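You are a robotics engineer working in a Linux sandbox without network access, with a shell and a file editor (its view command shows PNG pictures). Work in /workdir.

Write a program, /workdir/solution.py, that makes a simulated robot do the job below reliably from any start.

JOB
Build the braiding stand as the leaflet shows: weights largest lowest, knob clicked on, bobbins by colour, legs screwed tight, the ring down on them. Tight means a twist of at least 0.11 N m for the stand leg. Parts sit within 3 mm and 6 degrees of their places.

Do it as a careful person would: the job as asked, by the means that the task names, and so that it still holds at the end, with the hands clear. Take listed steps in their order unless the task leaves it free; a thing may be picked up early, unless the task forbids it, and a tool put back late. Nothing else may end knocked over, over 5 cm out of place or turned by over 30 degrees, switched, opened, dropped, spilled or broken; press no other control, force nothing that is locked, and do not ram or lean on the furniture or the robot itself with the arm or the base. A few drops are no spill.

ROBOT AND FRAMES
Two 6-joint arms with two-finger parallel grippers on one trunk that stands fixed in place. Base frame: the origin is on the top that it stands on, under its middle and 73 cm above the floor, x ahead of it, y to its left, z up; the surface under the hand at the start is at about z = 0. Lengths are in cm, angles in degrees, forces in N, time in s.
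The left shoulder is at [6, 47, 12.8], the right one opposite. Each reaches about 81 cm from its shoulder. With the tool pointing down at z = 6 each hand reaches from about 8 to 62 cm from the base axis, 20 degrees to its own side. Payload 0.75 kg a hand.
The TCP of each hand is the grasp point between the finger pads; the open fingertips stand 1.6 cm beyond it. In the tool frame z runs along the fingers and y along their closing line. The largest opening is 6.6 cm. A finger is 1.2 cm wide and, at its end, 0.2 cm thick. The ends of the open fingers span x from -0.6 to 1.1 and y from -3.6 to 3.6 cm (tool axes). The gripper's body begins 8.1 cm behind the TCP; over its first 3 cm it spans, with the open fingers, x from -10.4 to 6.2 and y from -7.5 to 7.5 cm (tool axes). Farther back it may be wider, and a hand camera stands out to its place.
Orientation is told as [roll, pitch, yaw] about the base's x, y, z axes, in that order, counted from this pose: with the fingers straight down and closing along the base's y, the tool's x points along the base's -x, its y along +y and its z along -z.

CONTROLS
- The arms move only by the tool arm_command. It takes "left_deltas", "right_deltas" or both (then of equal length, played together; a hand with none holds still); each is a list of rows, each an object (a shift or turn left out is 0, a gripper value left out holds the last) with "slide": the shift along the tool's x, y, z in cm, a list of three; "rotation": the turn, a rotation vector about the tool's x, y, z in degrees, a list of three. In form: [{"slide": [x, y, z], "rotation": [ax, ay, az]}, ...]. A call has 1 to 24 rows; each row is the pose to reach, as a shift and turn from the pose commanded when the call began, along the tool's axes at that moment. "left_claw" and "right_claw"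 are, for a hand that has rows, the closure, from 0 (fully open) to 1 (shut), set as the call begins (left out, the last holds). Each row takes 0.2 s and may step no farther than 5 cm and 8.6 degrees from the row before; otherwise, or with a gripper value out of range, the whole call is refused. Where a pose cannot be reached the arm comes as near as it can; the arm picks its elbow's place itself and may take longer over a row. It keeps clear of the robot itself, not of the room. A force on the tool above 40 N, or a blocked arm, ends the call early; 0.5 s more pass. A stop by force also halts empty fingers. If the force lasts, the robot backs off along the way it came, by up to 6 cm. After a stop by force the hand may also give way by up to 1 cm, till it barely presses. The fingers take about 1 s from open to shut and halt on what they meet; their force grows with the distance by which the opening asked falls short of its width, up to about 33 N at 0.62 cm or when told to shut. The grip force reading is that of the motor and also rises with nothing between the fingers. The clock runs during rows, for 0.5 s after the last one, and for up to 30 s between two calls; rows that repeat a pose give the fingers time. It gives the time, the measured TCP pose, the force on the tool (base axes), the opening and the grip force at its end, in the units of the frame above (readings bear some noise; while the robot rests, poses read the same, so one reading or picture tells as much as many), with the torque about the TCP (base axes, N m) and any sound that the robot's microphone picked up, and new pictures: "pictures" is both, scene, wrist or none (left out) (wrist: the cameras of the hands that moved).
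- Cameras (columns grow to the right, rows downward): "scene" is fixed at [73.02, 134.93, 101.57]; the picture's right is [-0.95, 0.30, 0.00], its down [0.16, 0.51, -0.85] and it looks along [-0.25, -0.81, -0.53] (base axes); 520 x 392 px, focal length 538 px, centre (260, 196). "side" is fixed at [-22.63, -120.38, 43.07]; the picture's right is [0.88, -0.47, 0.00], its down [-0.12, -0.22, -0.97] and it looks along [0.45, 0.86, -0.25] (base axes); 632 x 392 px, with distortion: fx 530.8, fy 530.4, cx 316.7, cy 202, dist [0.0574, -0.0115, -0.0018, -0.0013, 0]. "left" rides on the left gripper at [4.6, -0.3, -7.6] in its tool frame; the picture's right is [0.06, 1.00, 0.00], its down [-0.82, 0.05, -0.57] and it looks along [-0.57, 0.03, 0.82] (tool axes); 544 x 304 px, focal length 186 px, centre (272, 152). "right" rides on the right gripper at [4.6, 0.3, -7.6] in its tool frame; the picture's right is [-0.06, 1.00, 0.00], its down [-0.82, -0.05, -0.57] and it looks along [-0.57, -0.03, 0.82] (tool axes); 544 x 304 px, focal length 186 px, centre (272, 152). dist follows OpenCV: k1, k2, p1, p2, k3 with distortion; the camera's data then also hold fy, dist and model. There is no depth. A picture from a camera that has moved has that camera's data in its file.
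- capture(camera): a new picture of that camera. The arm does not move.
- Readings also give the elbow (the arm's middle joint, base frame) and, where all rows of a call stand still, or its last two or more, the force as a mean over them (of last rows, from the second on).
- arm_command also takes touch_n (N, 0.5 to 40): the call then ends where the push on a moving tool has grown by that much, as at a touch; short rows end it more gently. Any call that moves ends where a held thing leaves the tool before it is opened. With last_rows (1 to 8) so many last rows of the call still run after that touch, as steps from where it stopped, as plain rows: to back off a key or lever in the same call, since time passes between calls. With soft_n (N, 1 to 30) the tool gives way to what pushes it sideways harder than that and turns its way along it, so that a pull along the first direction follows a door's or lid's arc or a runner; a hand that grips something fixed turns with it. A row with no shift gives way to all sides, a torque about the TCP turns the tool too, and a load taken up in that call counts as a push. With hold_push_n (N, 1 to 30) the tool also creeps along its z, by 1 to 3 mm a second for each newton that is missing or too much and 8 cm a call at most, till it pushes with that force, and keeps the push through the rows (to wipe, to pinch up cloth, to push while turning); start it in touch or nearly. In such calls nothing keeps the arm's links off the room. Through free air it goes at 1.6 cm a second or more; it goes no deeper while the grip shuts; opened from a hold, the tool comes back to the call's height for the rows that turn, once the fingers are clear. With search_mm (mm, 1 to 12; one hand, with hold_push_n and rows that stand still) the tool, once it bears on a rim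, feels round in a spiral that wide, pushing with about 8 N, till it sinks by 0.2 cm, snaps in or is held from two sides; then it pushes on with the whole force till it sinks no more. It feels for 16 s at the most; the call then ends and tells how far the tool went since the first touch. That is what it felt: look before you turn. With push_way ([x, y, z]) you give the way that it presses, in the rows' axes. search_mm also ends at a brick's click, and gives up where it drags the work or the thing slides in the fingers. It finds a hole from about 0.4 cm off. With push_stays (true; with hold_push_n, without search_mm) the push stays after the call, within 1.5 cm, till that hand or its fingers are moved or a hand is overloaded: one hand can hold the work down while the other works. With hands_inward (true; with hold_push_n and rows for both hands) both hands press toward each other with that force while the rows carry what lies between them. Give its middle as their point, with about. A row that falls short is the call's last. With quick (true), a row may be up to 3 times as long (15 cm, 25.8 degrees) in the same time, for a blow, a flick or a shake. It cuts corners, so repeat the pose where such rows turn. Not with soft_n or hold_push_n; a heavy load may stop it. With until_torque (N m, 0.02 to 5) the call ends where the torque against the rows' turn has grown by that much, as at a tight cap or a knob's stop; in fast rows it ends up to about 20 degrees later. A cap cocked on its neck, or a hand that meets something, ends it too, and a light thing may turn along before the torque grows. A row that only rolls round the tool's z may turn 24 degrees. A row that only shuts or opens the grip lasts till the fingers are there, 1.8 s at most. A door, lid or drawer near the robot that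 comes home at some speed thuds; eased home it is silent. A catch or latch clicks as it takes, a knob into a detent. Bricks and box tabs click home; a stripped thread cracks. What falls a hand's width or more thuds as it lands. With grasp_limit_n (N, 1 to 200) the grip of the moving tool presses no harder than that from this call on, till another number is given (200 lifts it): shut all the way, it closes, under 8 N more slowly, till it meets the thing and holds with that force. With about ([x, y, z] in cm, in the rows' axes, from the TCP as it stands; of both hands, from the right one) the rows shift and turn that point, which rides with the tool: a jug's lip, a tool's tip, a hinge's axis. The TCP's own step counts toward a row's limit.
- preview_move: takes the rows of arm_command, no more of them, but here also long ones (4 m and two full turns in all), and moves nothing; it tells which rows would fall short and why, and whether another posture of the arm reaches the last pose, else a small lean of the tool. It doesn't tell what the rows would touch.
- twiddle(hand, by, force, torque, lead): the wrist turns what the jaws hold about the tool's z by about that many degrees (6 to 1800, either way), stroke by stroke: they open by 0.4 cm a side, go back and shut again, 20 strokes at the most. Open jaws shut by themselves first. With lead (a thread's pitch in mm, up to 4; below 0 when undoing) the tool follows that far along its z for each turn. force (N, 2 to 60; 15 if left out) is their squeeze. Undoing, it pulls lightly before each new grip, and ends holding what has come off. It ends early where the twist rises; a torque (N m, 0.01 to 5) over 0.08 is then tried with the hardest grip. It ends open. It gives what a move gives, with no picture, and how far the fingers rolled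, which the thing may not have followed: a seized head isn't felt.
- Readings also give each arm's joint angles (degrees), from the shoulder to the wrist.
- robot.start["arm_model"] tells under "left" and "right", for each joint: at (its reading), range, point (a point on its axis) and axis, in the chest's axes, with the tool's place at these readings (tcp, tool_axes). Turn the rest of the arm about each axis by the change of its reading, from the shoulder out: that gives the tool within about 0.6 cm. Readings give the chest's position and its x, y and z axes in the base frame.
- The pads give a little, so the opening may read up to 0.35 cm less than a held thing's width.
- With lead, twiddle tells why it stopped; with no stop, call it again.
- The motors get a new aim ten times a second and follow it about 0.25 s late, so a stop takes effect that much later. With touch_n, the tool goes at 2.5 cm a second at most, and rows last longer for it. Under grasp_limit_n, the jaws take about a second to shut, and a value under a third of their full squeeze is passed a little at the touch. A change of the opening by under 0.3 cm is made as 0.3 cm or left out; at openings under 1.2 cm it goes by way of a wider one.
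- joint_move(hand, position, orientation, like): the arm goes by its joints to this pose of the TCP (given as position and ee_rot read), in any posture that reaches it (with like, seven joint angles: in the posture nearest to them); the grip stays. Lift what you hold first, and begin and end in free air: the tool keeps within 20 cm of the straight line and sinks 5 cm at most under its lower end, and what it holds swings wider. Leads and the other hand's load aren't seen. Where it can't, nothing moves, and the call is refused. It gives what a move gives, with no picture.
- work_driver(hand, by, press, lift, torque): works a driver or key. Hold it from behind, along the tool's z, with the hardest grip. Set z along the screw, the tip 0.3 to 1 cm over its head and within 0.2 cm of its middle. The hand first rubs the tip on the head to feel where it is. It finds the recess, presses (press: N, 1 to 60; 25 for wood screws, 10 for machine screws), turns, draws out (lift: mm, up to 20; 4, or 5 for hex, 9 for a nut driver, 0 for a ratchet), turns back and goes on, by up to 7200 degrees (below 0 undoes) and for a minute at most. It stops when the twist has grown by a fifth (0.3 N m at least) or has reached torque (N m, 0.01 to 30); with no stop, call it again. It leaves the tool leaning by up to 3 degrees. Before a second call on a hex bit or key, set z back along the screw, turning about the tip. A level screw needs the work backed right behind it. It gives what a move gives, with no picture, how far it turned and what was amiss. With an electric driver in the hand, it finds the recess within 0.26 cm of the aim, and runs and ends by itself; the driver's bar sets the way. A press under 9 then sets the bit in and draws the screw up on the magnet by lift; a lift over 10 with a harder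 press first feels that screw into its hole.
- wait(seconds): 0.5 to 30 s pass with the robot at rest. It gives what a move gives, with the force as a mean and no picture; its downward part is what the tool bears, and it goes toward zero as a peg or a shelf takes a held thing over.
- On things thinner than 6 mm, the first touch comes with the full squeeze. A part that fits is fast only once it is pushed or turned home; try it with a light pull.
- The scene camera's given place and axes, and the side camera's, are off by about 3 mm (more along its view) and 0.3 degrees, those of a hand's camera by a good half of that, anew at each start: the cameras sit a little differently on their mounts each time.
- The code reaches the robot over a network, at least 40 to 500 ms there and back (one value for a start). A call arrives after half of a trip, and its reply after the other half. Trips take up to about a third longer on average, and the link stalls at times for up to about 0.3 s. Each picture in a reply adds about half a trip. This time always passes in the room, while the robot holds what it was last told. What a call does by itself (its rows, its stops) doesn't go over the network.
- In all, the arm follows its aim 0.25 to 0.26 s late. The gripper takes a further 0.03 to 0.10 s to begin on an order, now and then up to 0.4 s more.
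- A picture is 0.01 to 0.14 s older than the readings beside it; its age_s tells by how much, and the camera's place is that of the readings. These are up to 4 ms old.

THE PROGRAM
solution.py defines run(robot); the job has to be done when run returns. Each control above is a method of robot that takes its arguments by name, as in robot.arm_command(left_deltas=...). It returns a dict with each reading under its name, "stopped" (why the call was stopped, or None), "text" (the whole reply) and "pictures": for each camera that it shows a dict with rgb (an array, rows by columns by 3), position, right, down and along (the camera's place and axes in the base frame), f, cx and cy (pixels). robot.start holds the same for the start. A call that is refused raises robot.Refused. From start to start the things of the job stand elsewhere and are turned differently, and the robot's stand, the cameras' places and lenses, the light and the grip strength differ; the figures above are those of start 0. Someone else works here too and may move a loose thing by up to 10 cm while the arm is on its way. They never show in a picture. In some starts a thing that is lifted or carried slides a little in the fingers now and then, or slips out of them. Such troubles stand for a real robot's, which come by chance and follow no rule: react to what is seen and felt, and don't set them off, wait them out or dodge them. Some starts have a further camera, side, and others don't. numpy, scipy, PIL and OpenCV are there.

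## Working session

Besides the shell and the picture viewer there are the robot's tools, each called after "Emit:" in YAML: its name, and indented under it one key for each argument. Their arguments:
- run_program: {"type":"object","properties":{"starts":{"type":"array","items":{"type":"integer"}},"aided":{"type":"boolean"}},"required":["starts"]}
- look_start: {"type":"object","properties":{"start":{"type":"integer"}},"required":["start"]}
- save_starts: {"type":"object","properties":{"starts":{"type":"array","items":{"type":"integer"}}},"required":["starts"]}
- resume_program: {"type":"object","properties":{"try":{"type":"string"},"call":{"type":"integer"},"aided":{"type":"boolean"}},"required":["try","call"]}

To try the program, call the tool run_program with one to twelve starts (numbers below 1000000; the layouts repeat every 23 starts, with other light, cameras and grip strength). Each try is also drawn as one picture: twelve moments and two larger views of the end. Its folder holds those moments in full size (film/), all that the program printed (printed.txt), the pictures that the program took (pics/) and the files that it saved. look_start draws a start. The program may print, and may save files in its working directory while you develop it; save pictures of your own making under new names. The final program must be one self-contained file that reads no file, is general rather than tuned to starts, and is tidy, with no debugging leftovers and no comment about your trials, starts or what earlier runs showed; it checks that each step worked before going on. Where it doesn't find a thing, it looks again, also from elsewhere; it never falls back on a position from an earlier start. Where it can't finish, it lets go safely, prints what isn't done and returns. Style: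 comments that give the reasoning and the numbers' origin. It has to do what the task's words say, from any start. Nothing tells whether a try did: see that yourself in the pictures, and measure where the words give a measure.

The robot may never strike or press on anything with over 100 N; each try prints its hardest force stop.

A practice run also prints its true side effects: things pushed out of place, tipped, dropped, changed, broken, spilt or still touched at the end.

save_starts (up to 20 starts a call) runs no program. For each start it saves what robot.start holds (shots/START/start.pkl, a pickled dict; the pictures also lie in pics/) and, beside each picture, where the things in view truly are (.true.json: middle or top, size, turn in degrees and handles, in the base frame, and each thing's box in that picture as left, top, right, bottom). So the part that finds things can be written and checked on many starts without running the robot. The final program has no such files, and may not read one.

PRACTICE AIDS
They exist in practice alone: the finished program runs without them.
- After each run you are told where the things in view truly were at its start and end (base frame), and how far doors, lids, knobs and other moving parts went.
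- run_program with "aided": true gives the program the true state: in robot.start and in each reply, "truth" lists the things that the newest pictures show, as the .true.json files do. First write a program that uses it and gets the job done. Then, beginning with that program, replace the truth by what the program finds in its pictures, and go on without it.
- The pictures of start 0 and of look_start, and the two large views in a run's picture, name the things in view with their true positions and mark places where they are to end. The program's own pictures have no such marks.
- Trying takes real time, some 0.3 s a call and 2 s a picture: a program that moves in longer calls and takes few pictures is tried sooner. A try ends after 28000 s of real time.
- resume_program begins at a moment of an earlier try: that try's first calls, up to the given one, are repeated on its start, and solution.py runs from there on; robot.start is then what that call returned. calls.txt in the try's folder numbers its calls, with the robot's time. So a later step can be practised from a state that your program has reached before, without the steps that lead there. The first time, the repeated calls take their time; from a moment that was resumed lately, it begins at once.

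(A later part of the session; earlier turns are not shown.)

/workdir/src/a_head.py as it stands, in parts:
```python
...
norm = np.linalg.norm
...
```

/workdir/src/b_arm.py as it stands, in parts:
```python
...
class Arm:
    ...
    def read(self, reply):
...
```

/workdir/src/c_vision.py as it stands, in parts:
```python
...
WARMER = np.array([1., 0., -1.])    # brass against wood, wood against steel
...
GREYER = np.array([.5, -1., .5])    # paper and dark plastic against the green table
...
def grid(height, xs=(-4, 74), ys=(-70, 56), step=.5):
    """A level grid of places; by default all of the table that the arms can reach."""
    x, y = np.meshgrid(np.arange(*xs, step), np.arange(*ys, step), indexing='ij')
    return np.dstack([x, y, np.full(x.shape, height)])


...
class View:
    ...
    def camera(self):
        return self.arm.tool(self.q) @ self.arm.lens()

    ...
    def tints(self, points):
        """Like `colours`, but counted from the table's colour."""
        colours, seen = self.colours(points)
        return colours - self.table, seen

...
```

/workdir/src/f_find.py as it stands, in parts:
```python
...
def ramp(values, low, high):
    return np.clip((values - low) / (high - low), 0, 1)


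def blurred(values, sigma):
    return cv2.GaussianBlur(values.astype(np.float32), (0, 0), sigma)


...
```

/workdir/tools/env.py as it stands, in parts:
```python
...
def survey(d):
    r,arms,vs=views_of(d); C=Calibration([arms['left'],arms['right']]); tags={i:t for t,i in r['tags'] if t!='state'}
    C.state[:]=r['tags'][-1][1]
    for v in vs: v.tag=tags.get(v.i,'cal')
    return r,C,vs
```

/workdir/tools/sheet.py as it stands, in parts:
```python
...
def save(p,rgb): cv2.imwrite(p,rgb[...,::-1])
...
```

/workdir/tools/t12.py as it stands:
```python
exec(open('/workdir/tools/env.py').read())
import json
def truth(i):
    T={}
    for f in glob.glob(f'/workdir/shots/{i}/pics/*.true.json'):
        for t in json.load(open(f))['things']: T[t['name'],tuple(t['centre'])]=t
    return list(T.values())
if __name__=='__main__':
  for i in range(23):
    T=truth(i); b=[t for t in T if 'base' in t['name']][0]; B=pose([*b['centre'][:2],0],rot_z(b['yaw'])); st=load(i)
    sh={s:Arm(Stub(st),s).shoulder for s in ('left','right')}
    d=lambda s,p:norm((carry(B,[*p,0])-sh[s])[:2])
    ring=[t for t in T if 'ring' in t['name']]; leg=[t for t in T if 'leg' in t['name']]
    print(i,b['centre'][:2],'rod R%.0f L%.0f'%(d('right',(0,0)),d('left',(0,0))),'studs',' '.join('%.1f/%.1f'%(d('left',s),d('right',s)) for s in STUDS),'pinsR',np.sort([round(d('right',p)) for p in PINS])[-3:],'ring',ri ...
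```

```bash
cd /workdir && cat src/g_plan.py src/h_bench.py exp/dev.py
```

```text
# ---------------------------------------------------------------- keeping clear and in reach

# Obstacles are upright cylinders (x, y, radius, top). These are the robot's own post and feet.
ROBOT = [(0, 0, 5.5, 11), (-6, 0, 5, 99)] + [(6, y, r, top) for y in (-47, 47) for r, top in ((10.5, 3), (6.5, 18))]
FINGERTIPS = np.array([0, 0, TIP])
YAWS = np.arange(0, 360, 15)


def hand_points(width):
    """Points on the hand's outside in the tool's frame, from its data sheet and its own pictures."""
    finger = []
    for z in np.linspace(TIP, -7, 9):
        root = min(1, (TIP - z) / 5.9)
        finger.append(box(np.array([-1, 0, 1]) * (.6 + 2.2 * root), width / 2 + np.array([0, .2 + 2.4 * root]), (z,)))
    finger = np.vstack(finger)
    rail = box((-2.2, 2.2), np.linspace(-7.5, 7.5, 11), (-7.5,))
    camera = box((4.2, 6.2), (-1, 1), (-7.6,))
    housing = box((-11, -9, -7, -5), (-2.3, 0, 2.3), (-8.3, -12.5))
    return np.vstack([finger, finger * [1, -1, 1], rail, camera, housing, lathe([(3.5, -13), (3.5, -20)], sides=8)])


def crowding(tool, points, obstacles):
    """A cost that begins 2 cm from an obstacle and grows steeply under 0.5 cm."""
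    at = carry(tool, points)
    near = obstacles[(norm(obstacles[:, :2] - tool[:2, 3], axis=1) < obstacles[:, 2] + 20)
                     & (obstacles[:, 3] > at[:, 2].min() - 2)]
    gaps = np.maximum(cdist(at[:, :2], near[:, :2]) - near[:, 2], at[:, 2:] - near[:, 3]).min(0)
    costs = .5 * np.maximum(2 - gaps, 0) ** 2 + 30 * np.maximum(.5 - gaps, 0)
    return np.sort(costs)[-3:].sum()


def strain(arm, tool):
    """A cost for postures that work badly: a stretched elbow or a straight wrist magnify all errors."""
    if arm.margin(tool) < 2:
        return np.inf
    q = arm.readings_for(tool)
    return (max(0, 55 - q[2]) / 12) ** 2 + (max(0, 30 - q[4]) / 10) ** 2 + (q[5] / 170) ** 2


def stance_costs(arm, kind, hold, frame, rise, obstacles):
    """For each of YAWS, the cost of holding a part at a frame so turned, and of hovering over it."""
    points, costs = hand_points(kind.opening), []
    for yaw in YAWS:
        tool = frame @ pose(axes=rot_z(yaw)) @ hold
        cost = max(strain(arm, raised(tool, rise)), strain(arm, tool))
        costs.append(cost + crowding(tool, points, obstacles) if cost < np.inf else cost)
    return np.array(costs)


class Move:
    """A way to carry a part: the arm, its grasp, and the part's frames at both ends as it is held."""

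    def __init__(self, cost, arm, hold, source, target):
        self.cost, self.arm, self.hold, self.source, self.target = cost, arm, hold, source, target


def best_move(arms, kind, source, target, rise, obstacles):
    """The cheapest Move between two frames; `rise` is how far over the target the part must hover."""
    best = Move(np.inf, None, None, None, None)
    # Round parts may be turned at will; the ring's holes only line up at each quarter turn.
    allowed = (YAWS[:, None] - YAWS) % 90 == 0 if kind is RING else True
    for arm in arms:
        for hold in kind.grasps:
            leaning = (np.degrees(np.arccos(min(1, -hold[2, 2]))) / 14) ** 2
            if leaning > best.cost:
                continue
            taking = stance_costs(arm, kind, hold, source, 3, obstacles)
            if taking.min() + leaning > best.cost:
                continue
            giving = stance_costs(arm, kind, hold, target, rise, obstacles)
            costs = np.where(allowed, taking[:, None] + giving + leaning, np.inf)
            i, k = np.unravel_index(costs.argmin(), costs.shape)
            if costs[i, k] < best.cost:
                best = Move(costs[i, k], arm, hold, source @ pose(axes=rot_z(YAWS[i])),
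                            target @ pose(axes=rot_z(YAWS[k])))
    return best


def within_reach(arm, tool, pivot):
    """Tilts a pose toward the shoulder, about a point of the tool, till the arm can reach it."""
    foot = carry(tool, pivot)
    tilt = pose(foot, turn(-1.5 * np.cross(UP, heading(bearing(foot - arm.shoulder))))) @ pose(-foot)
    for _ in range(35):
        q = arm.readings_for(tool)
        if q[2] > 27 and q[4] < 118:
            break
        tool = tilt @ tool
    return tool


def find_route(arm, goal, obstacles, lift):
    """Joint readings that lead up by at least `lift`, across and down to a goal, clear of obstacles."""
    points, pivot = hand_points(arm.width), FINGERTIPS
    if arm.load:
        points, pivot = np.vstack([points, carry(arm.held, arm.load.points)]), arm.held[:3, 3]

    def cost(q):
        return crowding(arm.tool(q), points, obstacles) + 100 * ((q < arm.LOW - 3) | (q > arm.HIGH + 3)).any()

    def column(tool):
        stops = [arm.readings_for(within_reach(arm, raised(tool, height), pivot)) for height in heights]
        return stops, np.cumsum([cost(q) for q in stops]) + .1 * heights

    heights = np.arange(0, 25, 2.)
    (up, up_costs), (down, down_costs) = column(arm.tool()), column(goal)
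    pairs = [(i, k) for i in (0, 1, 2, 3, 5, 7, 9, 12) for k in (0, 1, 2, 3, 5, 7, 9, 12) if heights[i] >= lift]
    least, route = np.inf, None
    for i, k in sorted(pairs, key=lambda pair: up_costs[pair[0]] + down_costs[pair[1]]):
        a, b = up[i], down[k]
        # Straight across in joint space, or with the waist turning first or last.
        for detour, bends in ((0, [a, b]), (1, [a, np.r_[b[0], a[1:]], b]), (1, [a, np.r_[a[0], b[1:]], b])):
            total = up_costs[i] + down_costs[k] + detour
            for first, second in zip(bends, bends[1:]):
                step = difference(arm.chain(second)[0], arm.chain(first)[0])
                count = 3 + int(norm(step[:3]) / 1.5 + abs(second - first)[5] / 10)
                for q in np.linspace(first, second, count)[1:-1]:
                    total += cost(q) if total < least else 0
            if total < least:
                least, route = total, up[1:i + 1] + bends[1:-1] + down[k::-1]
    log('  route %.1f' % least, len(route))  #D
    return route


def gaze(arm, target, distance, yaw):
    """A pose that shows a place in the middle of the strip which the fingers leave free."""
    for lean in range(0, 50, 5):
        axes = tool_axes(yaw, lean)
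        tool = pose(target - distance * axes @ rot_y(-9) @ UP - axes @ arm.lens()[:3, 3], axes)
        if arm.margin(tool) > 5:
            return tool
    return None


# ---------------------------------------------------------------- what lies where

class Part:
    """A loose part that is thought to stand at a frame; `worth` is how sure that is."""

    def __init__(self, kind, frame, worth):
        self.kind, self.frame, self.worth = kind, frame, worth

    @property
    def place(self):
        return self.frame[:3, 3]

    def overlaps(self, other):
        return norm((self.place - other.place)[:2]) < self.kind.radius + other.kind.radius - .3


class Bench:
    """The robot's picture of the table, and the moves that keep it up to date."""

    def __init__(self, robot):
        self.left, self.right = self.arms = Arm(robot, 'left'), Arm(robot, 'right')
        self.calibration = Calibration(self.arms)
        self.loose = []             # Parts; the less sure ones may overlap others
        self.seated = []            # (kind, place in the base's frame)
        self.rack = []              # obstacles that stay when the legs have left it
        self.clutter = np.array([(0, 0, 999, 17.)])      # till the survey, keep above all of the kit
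        self.parked = set()

    @property
    def base(self):
        return self.calibration.base

    def obstacles(self, without=None):
        """All that a hand must keep clear of, but for the part that it is after."""
        solid = [without] if without else []
        for part in sorted(self.loose, key=lambda part: -part.worth):
            if part.worth > .55 and not any(part.overlaps(other) for other in solid):
                solid.append(part)
        rim = [rot_z(90 * k)[:2, :2] @ (BOARD - 1, along) for k in range(4) for along in np.arange(-10.5, 10, 1.5)]
        on_base = np.array([(*at, 1, BOARD_TOP) for at in rim] + [(0, 0, .4, ROD_TOP)]
                           + [(*at, .25, PIN_TOP) for at in PINS] + [(*at, .4, STUD_TOP) for at in STUDS]
                           + [(*place[:2], kind.radius, place[2] + kind.height) for kind, place in self.seated])
        on_base[:, :2] = carry(self.base, on_base[:, :3])[:, :2]
        loose = [(*part.place[:2], part.kind.radius, part.place[2] + part.kind.height)
                 for part in solid if part is not without]
        return np.vstack([ROBOT + self.rack + loose, on_base, self.clutter])

    def travel(self, arm, goal, lift=0):
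        """Moves a hand to a pose; the other arm makes room first."""
        self.park(self.left if arm is self.right else self.right)
        self.parked.discard(arm)
        arm.renew_aim()
        arm.tour(find_route(arm, goal, self.obstacles(), lift))

    def park(self, arm):
        """Puts a hand high in front of its own shoulder."""
        if arm not in self.parked:
            arm.renew_aim()
            arm.tour(find_route(arm, pose(arm.shoulder + (28, 0, 16), tool_axes(0)), self.obstacles(), 2))
            self.parked.add(arm)

    def views_of(self, arm, aims, distance):
        """Pictures of the table around each (x, y, yaw) that the arm can look at."""
        views = []
        for x, y, yaw in aims:
            tool = gaze(arm, np.array([x, y, 0.]), distance, yaw)
            if tool is not None:
                self.travel(arm, tool)
                arm.grip(OPEN)
                views.append(arm.look())
        return views

    def find_base(self, arm, doubt, known=True):
        """Finds the board from high up, looking first where it was last seen or in the table's middle."""
        x, y = self.base[:2, 3] if known else (30, 4)
        yaw = bearing(np.array([x, y, 0]) - arm.shoulder)
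        for shift in ((0, 0), (-8, 0), (0, 12), (0, -12), (10, 0), (0, 26), (0, -26)):
            for view in self.views_of(arm, [(x + shift[0], y + shift[1], yaw)], 44):
                place, score = match_wood([view], BOARD_TOP, board_shape, range(0, 90, 3))
                log('board', place, '%.2f' % score)  #D
                if score < .6:
                    continue
                if known:       # the board looks alike at each quarter turn
                    place[2] = self.calibration.state[32] + wrap(place[2] - self.calibration.state[32], 90)
                    self.calibration.loosen(doubt)
                else:
                    self.calibration.set_base(place, doubt)
                start = inverse(view.camera) @ pose((*place[:2], 0), rot_z(place[2]))
                if self.calibration.observe(view, base_pieces(self.seated), start=start):
                    return view
        raise Failure('the base was not found')

    def calibrate(self, arm):
        """Looks at the base from the postures in which the arm will work on it."""
        centre = self.base[:3, 3]
        yaw = bearing(centre - arm.shoulder)
        views = []
        for back, height, lean, twist in ((8, 22, 0, 0), (4, 15, 0, 0), (5, 14, 0, 65), (5, 14, 0, -65), (8, 12, 30, 0)):
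            tool = pose(centre - back * heading(yaw) + height * UP, tool_axes(yaw + twist, lean))
            for _ in range(30):
                if arm.margin(tool) < 5:
                    tool[:3, 3] -= heading(yaw)
                elif crowding(tool, hand_points(OPEN), self.obstacles()) > 0:
                    tool[2, 3] += 1
            self.travel(arm, tool)
            views.append(arm.look())
            self.calibration.observe(views[-1], base_pieces())
        return views

    def find_triangle(self, views):
        """Turns the base's frame so that the red triangle, 10.5 cm from the rod, lies on its -y side."""
        redness = []
        for quarter in range(4):
            patch = carry(self.base @ pose(axes=rot_z(90 * quarter)), grid(BOARD_TOP, (-2, 2.1), (-10.9, -9.8), .2))
            steps = []
            for view in views:
                colours, seen = view.colours(patch)
                if seen.all():
                    red = (colours @ REDDER).mean(1)
                    steps.append(red[8:13].mean() - max(red[:4].mean(), red[-4:].mean()))
            redness.append(np.median(steps) if steps else 0)
        log('triangle', np.array(redness))  #D
        if max(redness) < .1:
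            raise Failure('the triangle on the base was not found')
        self.calibration.state[32] += 90 * np.argmax(redness)

    def forget(self, views, kinds):
        """Drops the parts of these kinds whose places the views show, as they are about to be told anew."""
        def shown(part):
            rim = lathe([(min(part.kind.radius, 2.4), part.kind.height)], part.place, 8)[None]
            return any(view.colours(rim)[1].all() and norm(view.camera[:3, 3] - part.place) < 46 for view in views)
        self.loose = [part for part in self.loose if part.kind not in kinds or not shown(part)]

    def note_small_parts(self, views):
        self.forget(views, WEIGHTS + [KNOB] + list(BOBBINS.values()))
        for worth, kind, place in find_parts(views):
            part = Part(kind, pose(place), worth)
            again = any(other.kind is kind and other.overlaps(part) for other in self.loose)
            if worth > .4 and not again and abs(carry(inverse(self.base), place)).max() > BOARD:
                self.loose.append(part)

    def note_large_parts(self, views):
        self.loose = [part for part in self.loose if part.kind not in (LEG, RING)]
        for place, worth in find_legs(views):
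            if abs(carry(inverse(self.base), place)).max() > BOARD:
                self.loose.append(Part(LEG, pose(place + RACK_TOP * UP), worth))
                self.rack += [(*place[:2], 2.8, RACK_TOP), (*place[:2], .4, RACK_TOP + 2.5)]
        ring = find_ring(views, self.base)
        if ring is not None:
            self.loose.append(Part(RING, pose(ring[:3, 3], rot_z(bearing(ring[:, 0]))), 1))

    def survey_left(self, distance=42):
        return self.views_of(self.left, [(42, 28, 0), (28, 28, 0), (14, 28, 0), (20, 28, -45), (22, 36, -90),
                                         (22, 22, -90)], distance)

    def survey_right(self, distance=35):
        """Two sweeps at right angles; the strips are 0.4 of the distance wide and overlap."""
        step = distance / 3.5
        return self.views_of(self.right, [(33, y, 90) for y in np.arange(4, -50, -step)]
                             + [(x, -26, 0) for x in np.arange(58, 2, -step)], distance)

    def explore(self):
        """Calibrates both arms on the base and finds everything on the table."""
        base_views = [self.find_base(self.left, 5, known=False)]
        left_views = self.survey_left()
        self.note_large_parts(left_views)
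        self.clutter[0, 3] = 5      # with the legs known, only low parts are left to find
        base_views += self.calibrate(self.left)
        base_views += [self.find_base(self.right, .05)] + self.calibrate(self.right)
        self.find_triangle(base_views + left_views)
        self.clutter[0, 3] = 17
        views = self.survey_right()
        self.rack = []
        self.note_large_parts(left_views)       # once more, with the finished calibration
        self.note_small_parts(views + left_views)
        self.clutter = np.zeros((0, 4))
        known = np.vstack([self.obstacles(), (*self.base[:2, 3], BOARD + 2, 0)])
        self.clutter = find_clutter(views + left_views, known)
        show_world(self)  #D

    def search_for(self, kind, near, effort):
        """Looks for a part again: around where it was, then all over the table, then from nearer."""
        if kind in (LEG, RING):
            self.note_large_parts(self.survey_left(42 - 3 * min(effort, 2)))
        elif effort == 0 and near is not None:
            arm = min(self.arms, key=lambda arm: norm(near - arm.shoulder))
            yaw = bearing(near - arm.shoulder)
            self.note_small_parts(self.views_of(
                arm, [(*(near + along * heading(yaw))[:2], yaw + twist) for along, twist in ((-8, 0), (0, 50), (6, 0))], 32))
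        else:
            self.note_small_parts(self.survey_right(35 if effort < 2 else 26) + (self.survey_left() if effort > 1 else []))
        show_world(self)  #D



# ================================================================ development only
import pickle, time, traceback
np.set_printoptions(precision=2, suppress=True, linewidth=200)
LOG = open('log.txt', 'w') if 'NOLOG' not in globals() else None
REC = None
def log(*a):
    if LOG: print('%4d' % (len(REC.calls) if REC else 0), *a, file=LOG, flush=True)
class Recorder:
    def __init__(s, robot):
        s.robot, s.start, s.Refused, s.calls = robot, robot.start, robot.Refused, []
    def __getattr__(s, name):
        f = getattr(s.robot, name)
        def call(**kw):
            r = f(**kw); slim = dict(r)
            if r.get('pictures'):
                slim['pictures'] = {k: {**p, 'rgb': cv2.imencode('.png', p['rgb'], [cv2.IMWRITE_PNG_COMPRESSION, 1])[1]} for k, p in r['pictures'].items()}
            s.calls.append((name, kw, slim))
            if r.get('stopped') or r.get('heard'): log('** stopped:', r.get('stopped'), 'heard:', r.get('heard'))
            return r
        return call
    def dump(s, **more):
        pickle.dump(dict(start=s.start, calls=s.calls, **more), open('rec.pkl', 'wb'))
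STATES = {}
def shot(view, tag, *models, s=2):
    if not LOG: return
    o = cv2.resize(view.rgb, None, fx=s, fy=s, interpolation=cv2.INTER_CUBIC)
    for frame, pieces in models:
        for p in pieces:
            c = carry(frame, p.corners); c = c[c[:, 2] > .5]
            if len(c) < 3: continue
            h = cv2.convexHull(view.pixels(c).astype(np.float32))
            cv2.polylines(o, [(((h + .5) * s - .5).clip(-3e4, 3e4) * 16).astype(np.int32)], True, (0, 0, 255), 1, cv2.LINE_AA, 4)
    cv2.imwrite('s%04d_%s.jpg' % (len(REC.calls), tag), o[..., ::-1], [cv2.IMWRITE_JPEG_QUALITY, 90])
    import copy
    STATES[len(REC.calls)] = dict(state=BUILDER.calibration.state.copy(), spread=BUILDER.calibration.spread.copy(), held=view.arm.held, load=view.arm.load and view.arm.load.name, seated=[(k.name, p) for k, p in BUILDER.seated])
def show_world(b):
    if not LOG: return
    o = np.full((800, 560, 3), 255, np.uint8); f = lambda p: (int(60 + p[0] * 6), int(370 - p[1] * 6))
    for x, y, r, t in sorted(b.obstacles().tolist(), key=lambda c: c[3]):
        if r < 100: cv2.circle(o, f((x, y)), max(1, int(r * 6)), (int(max(0, 230 - t * 8)),) * 3, -1)
    for p in b.loose:
        if p.worth > .5: cv2.putText(o, '%s%.0f' % (p.kind.name[:3], p.worth * 100), f(p.place), 0, .4, (0, 0, 255))
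    cv2.imwrite('s%04d_world.jpg' % len(REC.calls), o)
    log('world', [(p.kind.name, p.place.round(1).tolist(), round(float(p.worth), 2)) for p in b.loose if p.worth > .55])
def run(robot):
    global REC, BUILDER
    REC = Recorder(robot); t0 = time.time()
    try:
        BUILDER = Builder(REC); BUILDER.build(); log('DONE')
    except Failure as f:
        print('not done:', f); log('NOT DONE', f)
    except Exception:
        log(traceback.format_exc()); print(traceback.format_exc()[-400:])
    finally:
        log('real %.0f cpu %.0f' % (time.time() - t0, time.process_time())); REC.dump(states=STATES)
```

```bash
cd /workdir && cat src/i_build.py tools/env.py tools/sheet.py tools/t23.py
```

```text
# ---------------------------------------------------------------- building

class Builder(Bench):
    """Carries out the leaflet's steps, and checks each."""

    # ---- taking a part

    def look_closely(self, view, part):
        """The part as a close view shows it, or None. Whatever else lies there is noted instead."""
        kind, back = part.kind, inverse(view.camera)
        if kind is RING:
            spread = spread_in(back[:3, :3], (1, 1, .2), (.2, .2, 4))
            fits = [(kind, view.fit(kind.pieces, back @ part.frame, spread, (12, 8, 5, 3, 2, 2)))]
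        elif kind is LEG:
            fits = [(kind, fit_standing(view, kind, part.place, kind.pieces, .6))]
        else:
            fits, tried = [], []
            for other, place in suspects(view):
                near = norm((place - part.place)[:2])
                if (near < 2.5 or other is kind and near < 12) and not any(
                        other is k and norm(place - p) < .6 for k, p in tried):
                    tried.append((other, place))
                    fits.append((other, fit_standing(view, other, place, other.pieces, .25)))
        self.loose.remove(part)
        found = []
        for other, fit in sorted(fits, key=lambda item: -item[1].share()):
            frame = view.camera @ fit.frame
            seen = Part(other, pose(frame[:3, 3], rot_z(bearing(frame[:, 0]))), 1 + fit.share())
            log('  close', other.name, '%.2f' % fit.share(), fit.count, seen.place)  #D
            if fit.share() > (.5 if kind in (LEG, RING) else .66) and not any(seen.overlaps(p) for p in found):
                self.loose = [p for p in self.loose if not p.overlaps(seen)] + [seen]
                found.append(seen)
        shot(view, 'pre', *[(back @ p.frame, p.kind.pieces) for p in found])  #D
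        return min((p for p in found if p.kind is kind), key=lambda p: norm(p.place - part.place), default=None)

    def take(self, part, move):
        """Picks a part up as planned; returns False if it was not where the plan had it."""
        arm, kind, tool = move.arm, part.kind, move.source @ move.hold
        over = part.place[2] + kind.height + 3 + TIP - tool[2, 3]
        self.travel(arm, within_reach(arm, raised(tool, over), FINGERTIPS))
        arm.grip(OPEN)
        seen = self.look_closely(arm.look(), part)
        if seen is None or norm((seen.place - part.place)[:2]) > 1.2:
            return False
        twist = wrap(bearing(seen.frame[:, 0]) - bearing(part.frame[:, 0]), 90) if kind is RING else 0
        frame = pose(seen.place, rot_z(twist) @ move.source[:3, :3])
        tool = frame @ move.hold
        arm.grip(kind.opening)
        arm.tour([arm.readings_for(within_reach(arm, raised(tool, height), FINGERTIPS))
                  for height in np.linspace(over - 1, .7, 4)], 2.)
        pinch = np.array([0, 0, 1.])
        arm.poise(tool, pinch, .5, .12)
        arm.sink(pinch, carry(tool, pinch)[2] + .15)
        arm.relax()
        # The fingers centre the part between them, and leave it where it is along them.
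        held = inverse(arm.tool()) @ frame
        held[1, 3] = inverse(move.hold)[1, 3]
        arm.grip(0)
        self.loose.remove(seen)
        log(' grip %.2f' % arm.width, difference(held, inverse(move.hold)))  #D
        if not -.65 < arm.width - kind.width < .25:     # the pads give, and a bobbin's thread more
            arm.grip(kind.opening)
            return False
        arm.load, arm.held = kind, held
        arm.tour([arm.readings_for(within_reach(arm, raised(arm.tool(), height), held[:3, 3]))
                  for height in (1, 2, 3, 4)], 1.5, free=False)
        return True

    def look_at_load(self, arm):
        """Measures how the part now sits in the fingers, and where the base is."""
        kind, view, back = arm.load, arm.look(), inverse(arm.lens())
        if arm.width < kind.width - .9:
            raise Failure(f'the {kind.name} has left the fingers')
        guess, axes = back @ arm.held, back[:3, :3]
        # It can slide and swing between the pads, but hardly move along their closing line.
        pinch = carry(back, (0, 0, 1 if kind.height < 3 else 0))
        lever = np.eye(6)
        lever[:3, 3:] = np.radians(np.cross(np.eye(3), guess[:3, 3] - pinch)).T
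        for slide, swing in ((.25, 2), (.6, 7)):
            spread = lever @ spread_in(axes, (slide, .08, slide), (1, swing, 1.5 if kind is RING else .01)) @ lever.T
            starts = [lever @ np.r_[axes @ (x, 0, z), axes @ (0, angle, 0)]
                      for x in (0, -slide, slide) for z in (0, -slide, slide)
                      for angle in ((0,) if swing < 5 else (0, -swing, swing))]
            fit = max((view.fit(kind.pieces, guess, spread, (6, 4, 3, 2, 2), start=displaced(guess, start))
                       for start in starts), key=Fit.share)
            log('  load %.2f %d' % (fit.share(), fit.count), difference(arm.lens() @ fit.frame, arm.held), arm.width)  #D
            if fit.share() > .72:
                break
        if fit.share() > .45:
            arm.held = arm.lens() @ fit.frame
        hidden = view.hidden.copy()
        view.paint(hidden, carry(back @ arm.held, kind.points), 5)
        seen = self.calibration.observe(view, base_pieces(self.seated), hidden)
        shot(view, 'load', (fit.frame, kind.pieces), (self.calibration.seen_from(view, self.calibration.state), base_pieces(self.seated)))  #D
        return seen

    @staticmethod
    def tool_for(arm, frame):
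        """The tool's pose that brings the held part to a frame."""
        return frame @ inverse(arm.held)

    def let_go(self, arm):
        """Opens without pressing on anything, and rises clear of the part."""
        kind, top = arm.load, carry(arm.tool() @ arm.held, (0, 0, arm.load.height))[2]
        arm.relax()
        arm.load = None
        arm.grip(kind.opening)
        tool = arm.tool()
        over = top + 1.5 - carry(tool, FINGERTIPS)[2]
        arm.tour([arm.readings_for(within_reach(arm, raised(tool, height), FINGERTIPS))
                  for height in np.linspace(0, over, 5)[1:]], 2.)

    # ---- putting it on the table

    def free_places(self, kind):
        """Places on the table with room for a part and the fingers around it."""
        places = grid(0, (8, 50), (-40, 40), 2.).reshape(-1, 3)
        around = self.obstacles()
        room = (cdist(places[:, :2], around[:, :2]) - around[:, 2]).min(1)
        off_base = abs(carry(inverse(self.base), places)).max(1) > BOARD
        return places[off_base & (room > kind.radius + 2.2)]

    def put_down(self, arm, frame):
        kind, foot = arm.load, arm.held[:3, 3]
        self.travel(arm, within_reach(arm, self.tool_for(arm, raised(frame, 3)), foot))
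        arm.straight(self.tool_for(arm, raised(frame, .6)))
        arm.sink(foot, -.5)
        self.loose.append(Part(kind, arm.tool() @ arm.held, 1))
        self.let_go(arm)

    def relay(self, part, target, rise):
        """The best Move to a place on the table from which the other arm can go on, costed with both."""
        def detour(place):
            spans = [norm((place - arm.shoulder)[:2]) for arm in self.arms]
            return max(50, *spans) + .05 * norm(place - part.place)

        best, obstacles = Move(np.inf, None, None, None, None), self.obstacles(part)
        for place in sorted(self.free_places(part.kind), key=detour)[:6]:
            first = best_move(self.arms, part.kind, part.frame, pose(place), 1, obstacles)
            first.cost += 3 + best_move(self.arms, part.kind, pose(place), target, rise, obstacles).cost
            best = min(best, first, key=lambda move: move.cost)
        return best

    # ---- putting it on its peg

    def thread(self, arm, seat, top, yaw):
        """Lowers the held part over its peg; `seat` is in the base's frame, `top` the peg's height.

        The base stands loose and would be dragged along by a part that feels around on the peg.
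        So the part comes straight down, and if it lands on the peg it lifts and tries beside.
        """
        def frame(height, aside=(0, 0)):
            return self.base @ pose((*seat[:2], height), rot_z(yaw)) @ pose((*aside, 0))

        kind = arm.load
        self.travel(arm, within_reach(arm, self.tool_for(arm, frame(top + 2)), arm.held[:3, 3]))
        self.look_at_load(arm)
        arm.straight(self.tool_for(arm, frame(top + .8)))
        # The chamfers catch about 0.15 cm. The camera is least sure along the fingers' width, x.
        for aside in ((0, 0), (0, 0), (.16, 0), (-.16, 0), (0, .16), (0, -.16), (.3, 0), (-.3, 0),
                      (.2, .2), (-.2, -.2), (.2, -.2), (-.2, .2)):
            if not self.look_at_load(arm):
                raise Failure('the base is not where it was')
            foot = arm.held[:3, 3]
            arm.poise(self.tool_for(arm, frame(top, aside)), foot, .6, .05)
            arm.nudge(top - .1 - arm.slopes_at(foot)[0][2])
            entered = arm.sink(foot, top - (.6 if kind is LEG else .45))
            log(' peck', aside, entered, carry(inverse(frame(top)) @ arm.tool(), foot))  #D
            if entered:
                return
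            self.calibration.loosen(.03)
            arm.nudge(top + .7 - arm.slopes_at(foot)[0][2])
        raise Failure(f'the {kind.name} does not go onto its peg')

    def mount(self, arm, seat, top, yaw):
        """Threads the held part on, lowers it to its seat and lets go once a picture shows it there."""
        kind = arm.load
        # A leg rests on its thread, 0.4 cm up, till it is screwed down.
        rest = seat[2] + (.4 if kind is LEG else 0)
        for _ in range(3):
            self.thread(arm, seat, top, yaw)
            foot = arm.held[:3, 3]
            if arm.slopes_at(foot)[0][2] > rest + .6:
                frame = arm.tool() @ arm.held
                frame[:3, 3] = carry(self.base, (*seat[:2], rest + .2))
                arm.straight(self.tool_for(arm, frame), .8, free=False)
            arm.heard = ''
            arm.sink(foot, rest + (.15 if kind in WEIGHTS or kind in BOBBINS.values() else -.3))
            if kind is KNOB:
                self.press(arm, 4)
            arm.relax()
            self.calibration.loosen(.2)
            self.look_at_load(arm)
            miss = carry(inverse(self.base) @ arm.tool(), arm.held[:3, 3]) - (*seat[:2], rest)
            log(' seat', miss, arm.heard)  #D
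            if norm(miss[:2]) < .5 and miss[2] < .55:
                self.seated.append((kind, seat))
                self.let_go(arm)
                return
            arm.straight(raised(arm.tool(), top + 1 - rest - miss[2]), 1., free=False)
        raise Failure(f'the {kind.name} does not reach its seat')

    @staticmethod
    def press(arm, nudges):
        """Presses harder, some 4 N a nudge, till the knob's catch snaps."""
        for _ in range(nudges):
            if 'snap' not in arm.heard and abs(arm.force[2]) < 32:
                arm.nudge(-.3)
                log('   press', arm.tool()[2, 3], arm.force, arm.heard)  #D

    def install(self, kind, seat, top):
        """Finds a part of this kind and mounts it, by way of the table where no one arm reaches both."""
        seat, effort, near, trouble = np.array(seat, float), 0, None, f'the {kind.name} was not found'
        log('INSTALL', kind.name, seat)  #D
        for _ in range(12):
            parts = [part for part in self.loose if part.kind is kind]
            surest = max([min(part.worth, .8) for part in parts], default=0)
            if surest < .6 - .05 * effort:
                if effort == 4:
                    break
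                self.search_for(kind, near, effort)
                effort += 1
                continue
            target, rise = self.base @ pose(seat), top + .8 - seat[2]
            part, move = min(((part, best_move(self.arms, kind, part.frame, target, rise, self.obstacles(part)))
                              for part in parts if part.worth > surest - .1), key=lambda pair: pair[1].cost)
            relay = self.relay(part, target, rise) if move.cost > 6 and kind is not LEG else move
            direct = move.cost <= relay.cost
            log(' move %.1f relay %.1f' % (move.cost, relay.cost), part.place)  #D
            move, near = move if direct else relay, part.place.copy()
            if move.arm is None:
                self.loose.remove(part)
                trouble = f'the {kind.name} is out of reach'
                continue
            log('  %s lean %.0f' % (move.arm.side, np.degrees(np.arccos(min(1, -move.hold[2, 2])))), move.arm.readings_for(move.source @ move.hold), move.arm.readings_for(move.target @ move.hold))  #D
            try:
                if not self.take(part, move):
                    continue
                if direct:
                    return self.mount(move.arm, seat, top, bearing((inverse(self.base) @ move.target)[:, 0]))
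                self.put_down(move.arm, move.target)
            except Failure as failure:
                log('FAILURE', failure)  #D
                trouble = str(failure)
                near = self.recover(move.arm)
                effort = 0
        raise Failure(trouble)

    def recover(self, arm):
        """Gets a hand free and empty after a mishap; returns the place where that happened."""
        place, kind = arm.tool()[:3, 3] * [1, 1, 0], arm.load
        if kind and arm.width < kind.width - .9:
            arm.load = None
        if not arm.load:
            arm.grip(kind.opening if kind else arm.width)
        arm.tour([arm.readings_for(within_reach(arm, raised(arm.tool(), height), FINGERTIPS))
                  for height in (2, 4, 6)], 1.5, free=False)
        if arm.load:
            raise Failure('cannot put back')
        self.find_base(arm, 2)
        return place

    # ---- screwing a leg tight

    def tighten(self, at):
        """Screws a leg down by strokes of the tool's roll, with the hand upright over it."""
        def upright(arm, roll):
            """The grip's pose: so low that the rail clears the legs' tops by 2 cm, which spares reach."""
            place = carry(self.base, (*at, 11.5))
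            return pose(place, tool_axes(bearing(place - arm.shoulder) - roll))

        def twist(arm):
            return abs(np.dot(arm.reply[arm.side + '_torque'], arm.tool()[:3, 2]))

        arm = min(self.arms, key=lambda arm: strain(arm, upright(arm, 0)))
        log('TIGHTEN', arm.side, arm.readings_for(upright(arm, -150)))  #D
        self.travel(arm, within_reach(arm, raised(upright(arm, -150), 8.5), FINGERTIPS))
        arm.grip(4.6)
        arm.tour([arm.readings_for(within_reach(arm, raised(upright(arm, -150), height), FINGERTIPS))
                  for height in (6, 4, 2, .3)], 2.)
        roll = np.eye(6)[5]
        for stroke in range(9):
            arm.renew_aim()
            view = arm.look()
            self.calibration.observe(view, base_pieces(self.seated))
            shot(view, 'screw', (self.calibration.seen_from(view, self.calibration.state), base_pieces(self.seated)))  #D
            arm.poise(upright(arm, -150), np.zeros(3), 0, .06)
            arm.grip(0)
            if abs(arm.width - LEG.width) > .5:
                raise Failure('the leg is not between the fingers')
            arm.nudge(-.1)      # the thread draws the leg down by 0.1 cm a stroke
            arm.send([arm.aim + 300 * roll], until_torque=.09)
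            log('  stroke', arm.reply['stopped'], arm.q, '%.2f' % twist(arm), carry(inverse(self.base) @ arm.tool(), np.zeros(3)) - (*at, 0))  #D
            most = 0
            if arm.reply['stopped']:
                while most < .18 and arm.q[5] < 160:
                    arm.send([arm.aim + 3 * roll, arm.aim + 6 * roll])
                    most = max(most, twist(arm))
                    log('   twist %.1f %.1f %.2f' % (arm.q[5], arm.aim[5] - arm.q[5], twist(arm)), arm.heard)  #D
            arm.relax()
            arm.grip(3.8)
            self.calibration.loosen(.15)
            if most >= .15:
                tool = arm.tool()
                arm.tour([arm.readings_for(within_reach(arm, raised(tool, height), FINGERTIPS))
                          for height in (2, 4, 6, 8.5)], 2.)
                return
            arm.send([arm.aim + (-150 - arm.q[5]) * roll])
        raise Failure('a leg does not get tight')

    # ---- the leaflet

    def farthest_first(self, places, arm):
        return sorted(places, key=lambda at: -norm(carry(self.base, (*at, 0)) - arm.shoulder))

    def build(self):
        self.explore()
        height = BOARD_TOP
        for kind in WEIGHTS + [KNOB]:
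            self.install(kind, (0, 0, height), ROD_TOP)
            height += kind.height
        for colour in ('yellow', 'red', 'green', 'blue'):
            pins = [at for at, wanted in zip(PINS, PIN_COLOURS) if wanted == colour]
            for at in self.farthest_first(pins, self.right):
                self.install(BOBBINS[colour], (*at, BOARD_TOP), PIN_TOP)
        # The far legs come first, while no others stand in the way of the leaning hand.
        for at in self.farthest_first(STUDS, self.left):
            self.install(LEG, (*at, BOARD_TOP), STUD_TOP)
            self.tighten(at)
        self.install(RING, (0, 0, BOARD_TOP + LEG_SHOULDER), BOARD_TOP + LEG.height)
        for arm in self.arms:
            self.park(arm)


import sys,glob,time; sys.path[:0]=['/workdir/tools']
from sheet import *
_last=last; tile=grid
for f in sorted(glob.glob('/workdir/src/[a-y]_*.py')): exec(compile(open(f).read(),f,'exec'))
def log(*a): pass
def shot(*a,**k): pass
def show_world(*a): pass
np.set_printoptions(precision=2,suppress=True,linewidth=200)
def draw(v,frame,pieces,s=2,o=None,col=(0,0,255)):
    o=up(v.rgb,s) if o is None else o
    for p in pieces:
        c=carry(frame,p.corners); c=c[c[:,2]>.5]
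        if len(c)<3: continue
        h=cv2.convexHull(v.pixels(c).astype(np.float32))
        cv2.polylines(o,[(((h+.5)*s-.5).clip(-3e4,3e4)*16).astype(np.int32)],True,col,1,cv2.LINE_AA,4)
    return o
class Stub:
    def __init__(s,start): s.start=start
def views_of(d):
    """(index, picture, last readings) of every capture in a recorded run"""
    r=rec(d); arms={k:Arm(Stub(r['start']),k) for k in ('left','right')}; out=[]
    for i,(n,kw,rp) in enumerate(r['calls']):
        if n=='capture' and kw['camera'] in arms:
            a=arms[kw['camera']]; p=dict(pic(rp)); p['rgb']=cv2.imdecode(p['rgb'],1)
            a.q=a.refined(a.q,camera_pose(p)@inverse(a.mount)); v=View(p,a); v.i=i; v.truth=rp.get('truth'); out.append(v)
        elif 'left_position' in rp:
            for a in arms.values(): a.read(rp)
    return r,arms,out
def survey(d):
    r,arms,vs=views_of(d); C=Calibration([arms['left'],arms['right']]); tags={i:t for t,i in r['tags'] if t!='state'}
    C.state[:]=r['tags'][-1][1]
    for v in vs: v.tag=tags.get(v.i,'cal')
    return r,C,vs
import pickle, numpy as np, cv2, sys
def load(i): return pickle.load(open(f'/workdir/shots/{i}/start.pkl','rb'))
def grid(ims,nc):
    h=max(i.shape[0] for i in ims); w=max(i.shape[1] for i in ims)
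    nr=(len(ims)+nc-1)//nc
    o=np.zeros((nr*h,nc*w,3),np.uint8)
    for k,i in enumerate(ims):
        o[(k//nc)*h:(k//nc)*h+i.shape[0],(k%nc)*w:(k%nc)*w+i.shape[1]]=i
    return o
def save(p,rgb): cv2.imwrite(p,rgb[...,::-1])
import glob
def last(k=1): return sorted(glob.glob('/workdir/runs/*'),key=lambda s:int(s.split('/')[-1].split('_')[0]))[-k]
def log(d=None): return pickle.load(open((d or last())+'/log.pkl','rb'))
def pic(r): return list(r['pictures'].values())[0]
def up(i,s): return cv2.resize(i,None,fx=s,fy=s,interpolation=cv2.INTER_CUBIC)
def plot(series,w=500,h=260,title=''):
    o=np.full((h,w,3),255,np.uint8); X=np.concatenate([s[0] for s in series]); Y=np.concatenate([s[1] for s in series])
    x0,x1,y0,y1=X.min(),X.max()+1e-9,Y.min(),Y.max()+1e-9
    f=lambda x,y:np.c_[40+(np.asarray(x)-x0)/(x1-x0)*(w-50),h-20-(np.asarray(y)-y0)/(y1-y0)*(h-40)].astype(np.int32)
    for y in np.linspace(y0,y1,5):
        p=f([x0,x1],[y,y]); cv2.line(o,tuple(p[0]),tuple(p[1]),(220,220,220)); cv2.putText(o,'%.2f'%y,(0,p[0][1]+4),0,.35,(0,0,0))
    for s,c in zip(series,[(255,0,0),(0,0,255),(0,150,0),(0,0,0),(200,0,200),(200,150,0)]*5):
        p=f(*s[:2])
        if len(s)<3: cv2.polylines(o,[p],False,c,1,cv2.LINE_AA)
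        for q in p: cv2.circle(o,tuple(q),2,c,-1)
    cv2.putText(o,'%s  x %.2f..%.2f'%(title,x0,x1),(50,h-4),0,.45,(0,0,0)); return o
def shots(pats,d=None,nc=3,crop=None,sc=1):
    d=d or last(); fs=[f for f in sorted(glob.glob(d+'/s[0-9]*.jpg')) if any(p in f.split('/')[-1] for p in pats)]; ims=[]
    for f in fs:
        o=cv2.imread(f)[...,::-1]
        if crop: o=o[crop[1]:crop[3],crop[0]:crop[2]]
        o=cv2.resize(o,None,fx=sc,fy=sc,interpolation=cv2.INTER_AREA if sc<1 else cv2.INTER_CUBIC).copy()
        cv2.putText(o,f.split('/')[-1][1:-4],(3,14),0,.5,(255,0,255),1,cv2.LINE_AA); ims.append(o)
    save('/workdir/view/a.png',grid(ims,nc))
def rec(d=None): return pickle.load(open((d or last())+'/rec.pkl','rb'))
exec(open('/workdir/tools/t12.py').read().split("if __name__")[0])
ims=[]
for s in (5,10,18,19):
    r,C,vs=survey('runs/020_start%d'%s); B=Builder(Stub(r['start'])); B.calibration=C; B.left,B.right=B.arms=list(C.slots); t0=time.time()
    Lv=[v for v in vs if v.tag=='left']; Rv=[v for v in vs if v.tag in('right','right2')]
    log=print; B.find_triangle([v for v in vs if v.tag in('cal','left')]); log=lambda *a:None
    B.note_large_parts(Lv); B.note_small_parts(Rv+Lv); B.clutter=np.zeros((0,4))
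    B.clutter=find_clutter(Rv+Lv,np.vstack([B.obstacles(),(*B.base[:2,3],BOARD+2,0)])); print('t',time.time()-t0,len(B.clutter))
    o = np.full((800, 500, 3), 255, np.uint8); f = lambda p: (int(60 + p[0] * 6), int(370 - p[1] * 6))
    for x, y, r_, t in sorted(B.obstacles().tolist(), key=lambda c: c[3]): cv2.circle(o, f((x, y)), max(1, int(r_ * 6)), (int(max(0, 230 - t * 8)),) * 3, -1)
    for p in B.loose:
        if p.worth > .5: cv2.putText(o, '%s%.0f' % (p.kind.name[:3], p.worth * 100), f(p.place), 0, .4, (255, 0, 0))
    ims.append(o); t0=time.time(); out=[]
    for k,seat,top in [(k,(0,0,2.2+1.2*i),8.2) for i,k in enumerate(WEIGHTS+[KNOB])]+[(BOBBINS[c],(*at,2.2),4.4) for at,c in zip(PINS,PIN_COLOURS)]+[(LEG,(*at,2.2),3.6) for at in STUDS]+[(RING,(0,0,15.2),16.7)]:
        p=max([p for p in B.loose if p.kind is k],key=lambda p:p.worth); T=B.base@pose(seat); m=best_move(B.arms,k,p.frame,T,top+.8-seat[2],B.obstacles(p))
        out.append('%s:%.1f%s%s'%(k.name[:3],m.cost,m.arm.side[0]+'%.0f'%np.degrees(np.arccos(min(1,-m.hold[2,2]))) if m.arm else '','/%.1f'%B.relay(p,T,top+.8-seat[2]).cost if m.cost>6 and k is not LEG else ''))
    print(' '.join(out),'%.0fs'%(time.time()-t0))
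save('view/a.png',tile(ims,4))
```

```bash
cd /workdir && cat > tools/t24.py <<'E'
exec(open('/workdir/tools/env.py').read())
ims=[]
for s in (18,5):
    r,C,vs=survey('runs/020_start%d'%s)
    V=[v for v in vs if v.tag in('left','right','right2')]
    for v in (V[0],V[3],V[6],V[9],V[-6],V[-5]):
        o=v.rgb.copy(); ims.append(o)
        o=v.rgb.copy(); o[v.bare]=(0,0,255); ims.append(o)
save('view/a.png',cv2.resize(tile(ims,4),None,fx=.8,fy=.8,interpolation=cv2.INTER_AREA))
E
python3 tools/t24.py
```

```text
(no output)
```

View /workdir/view/a.png

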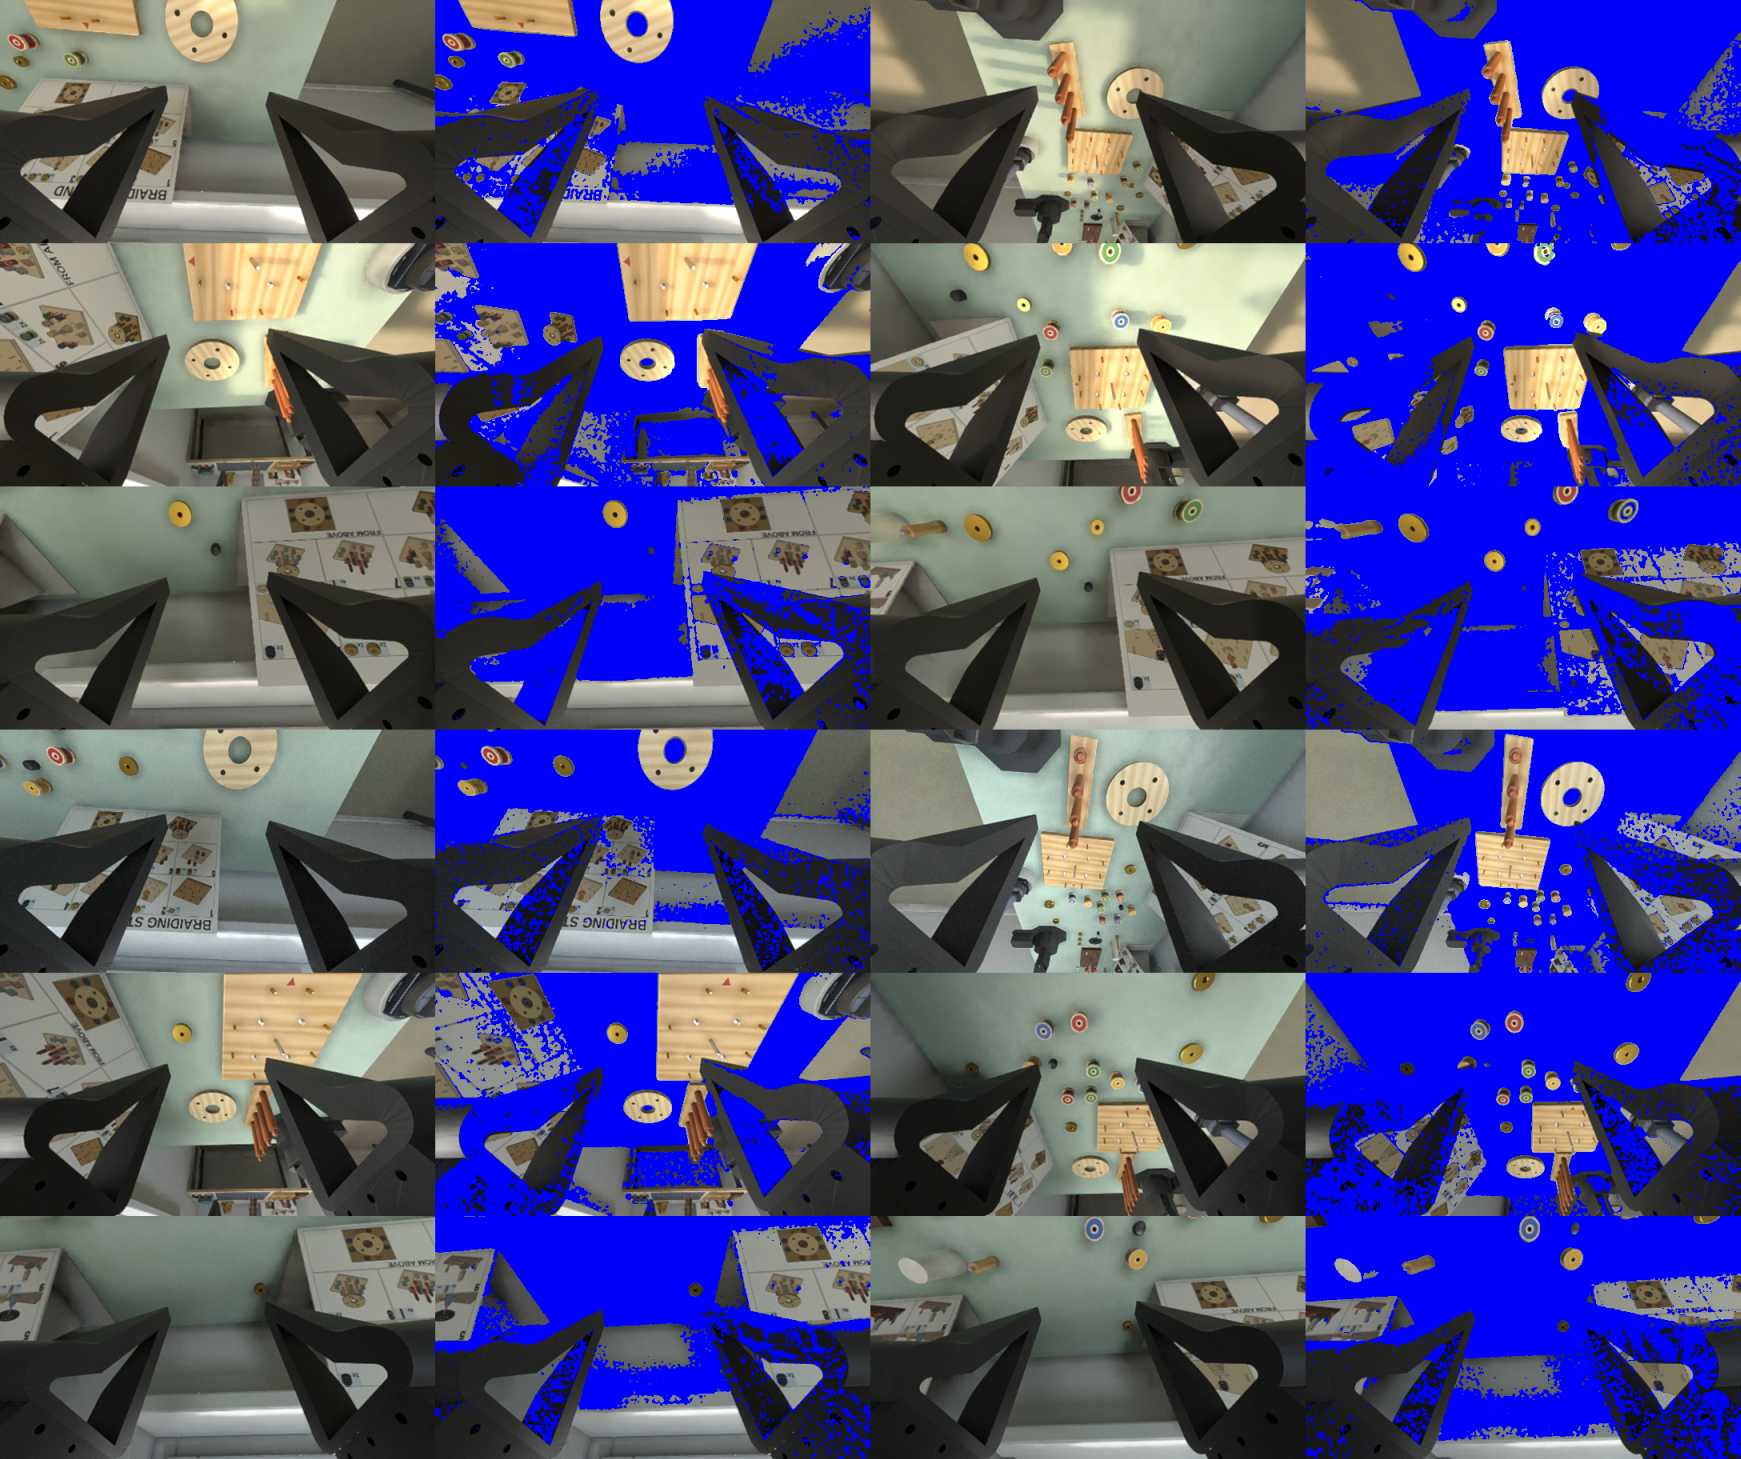

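```bash
cd /workdir && cat > tools/t24.py <<'E'
exec(open('/workdir/tools/env.py').read())
ims=[]
for s in (18,5,10,19,21,3,14,16):
    r,C,vs=survey('runs/020_start%d'%s)
    V=[v for v in vs if v.tag in('left','right','right2')]
    P=grid(0,step=.5); S=[]
    for v in V:
        t,seen=v.tints(P); seen&=norm(P-v.camera[:3,3],axis=2)<52
        g=blurred(t@GREYER*seen,1.2)/np.maximum(blurred(seen,1.2),1e-3); w=blurred(t@WARMER*seen,1.2)/np.maximum(blurred(seen,1.2),1e-3)
        S.append(np.where(seen,np.maximum(g,(abs(w)-.06)*.6),np.nan))
    S=np.array(S); import warnings; warnings.simplefilter('ignore')
    for m in (np.nanpercentile(S,35,axis=0),):
        o=cv2.applyColorMap((ramp(np.nan_to_num(m,nan=-1),-.03,.09)*255).astype(np.uint8),cv2.COLORMAP_JET)[...,::-1].copy(); o[np.isnan(m)]=0
        ims.append(cv2.resize(o.transpose(1,0,2)[::-1],None,fx=2,fy=2,interpolation=cv2.INTER_NEAREST))
save('view/a.png',tile(ims,4))
E
python3 tools/t24.py
```

```text
(no output)
```

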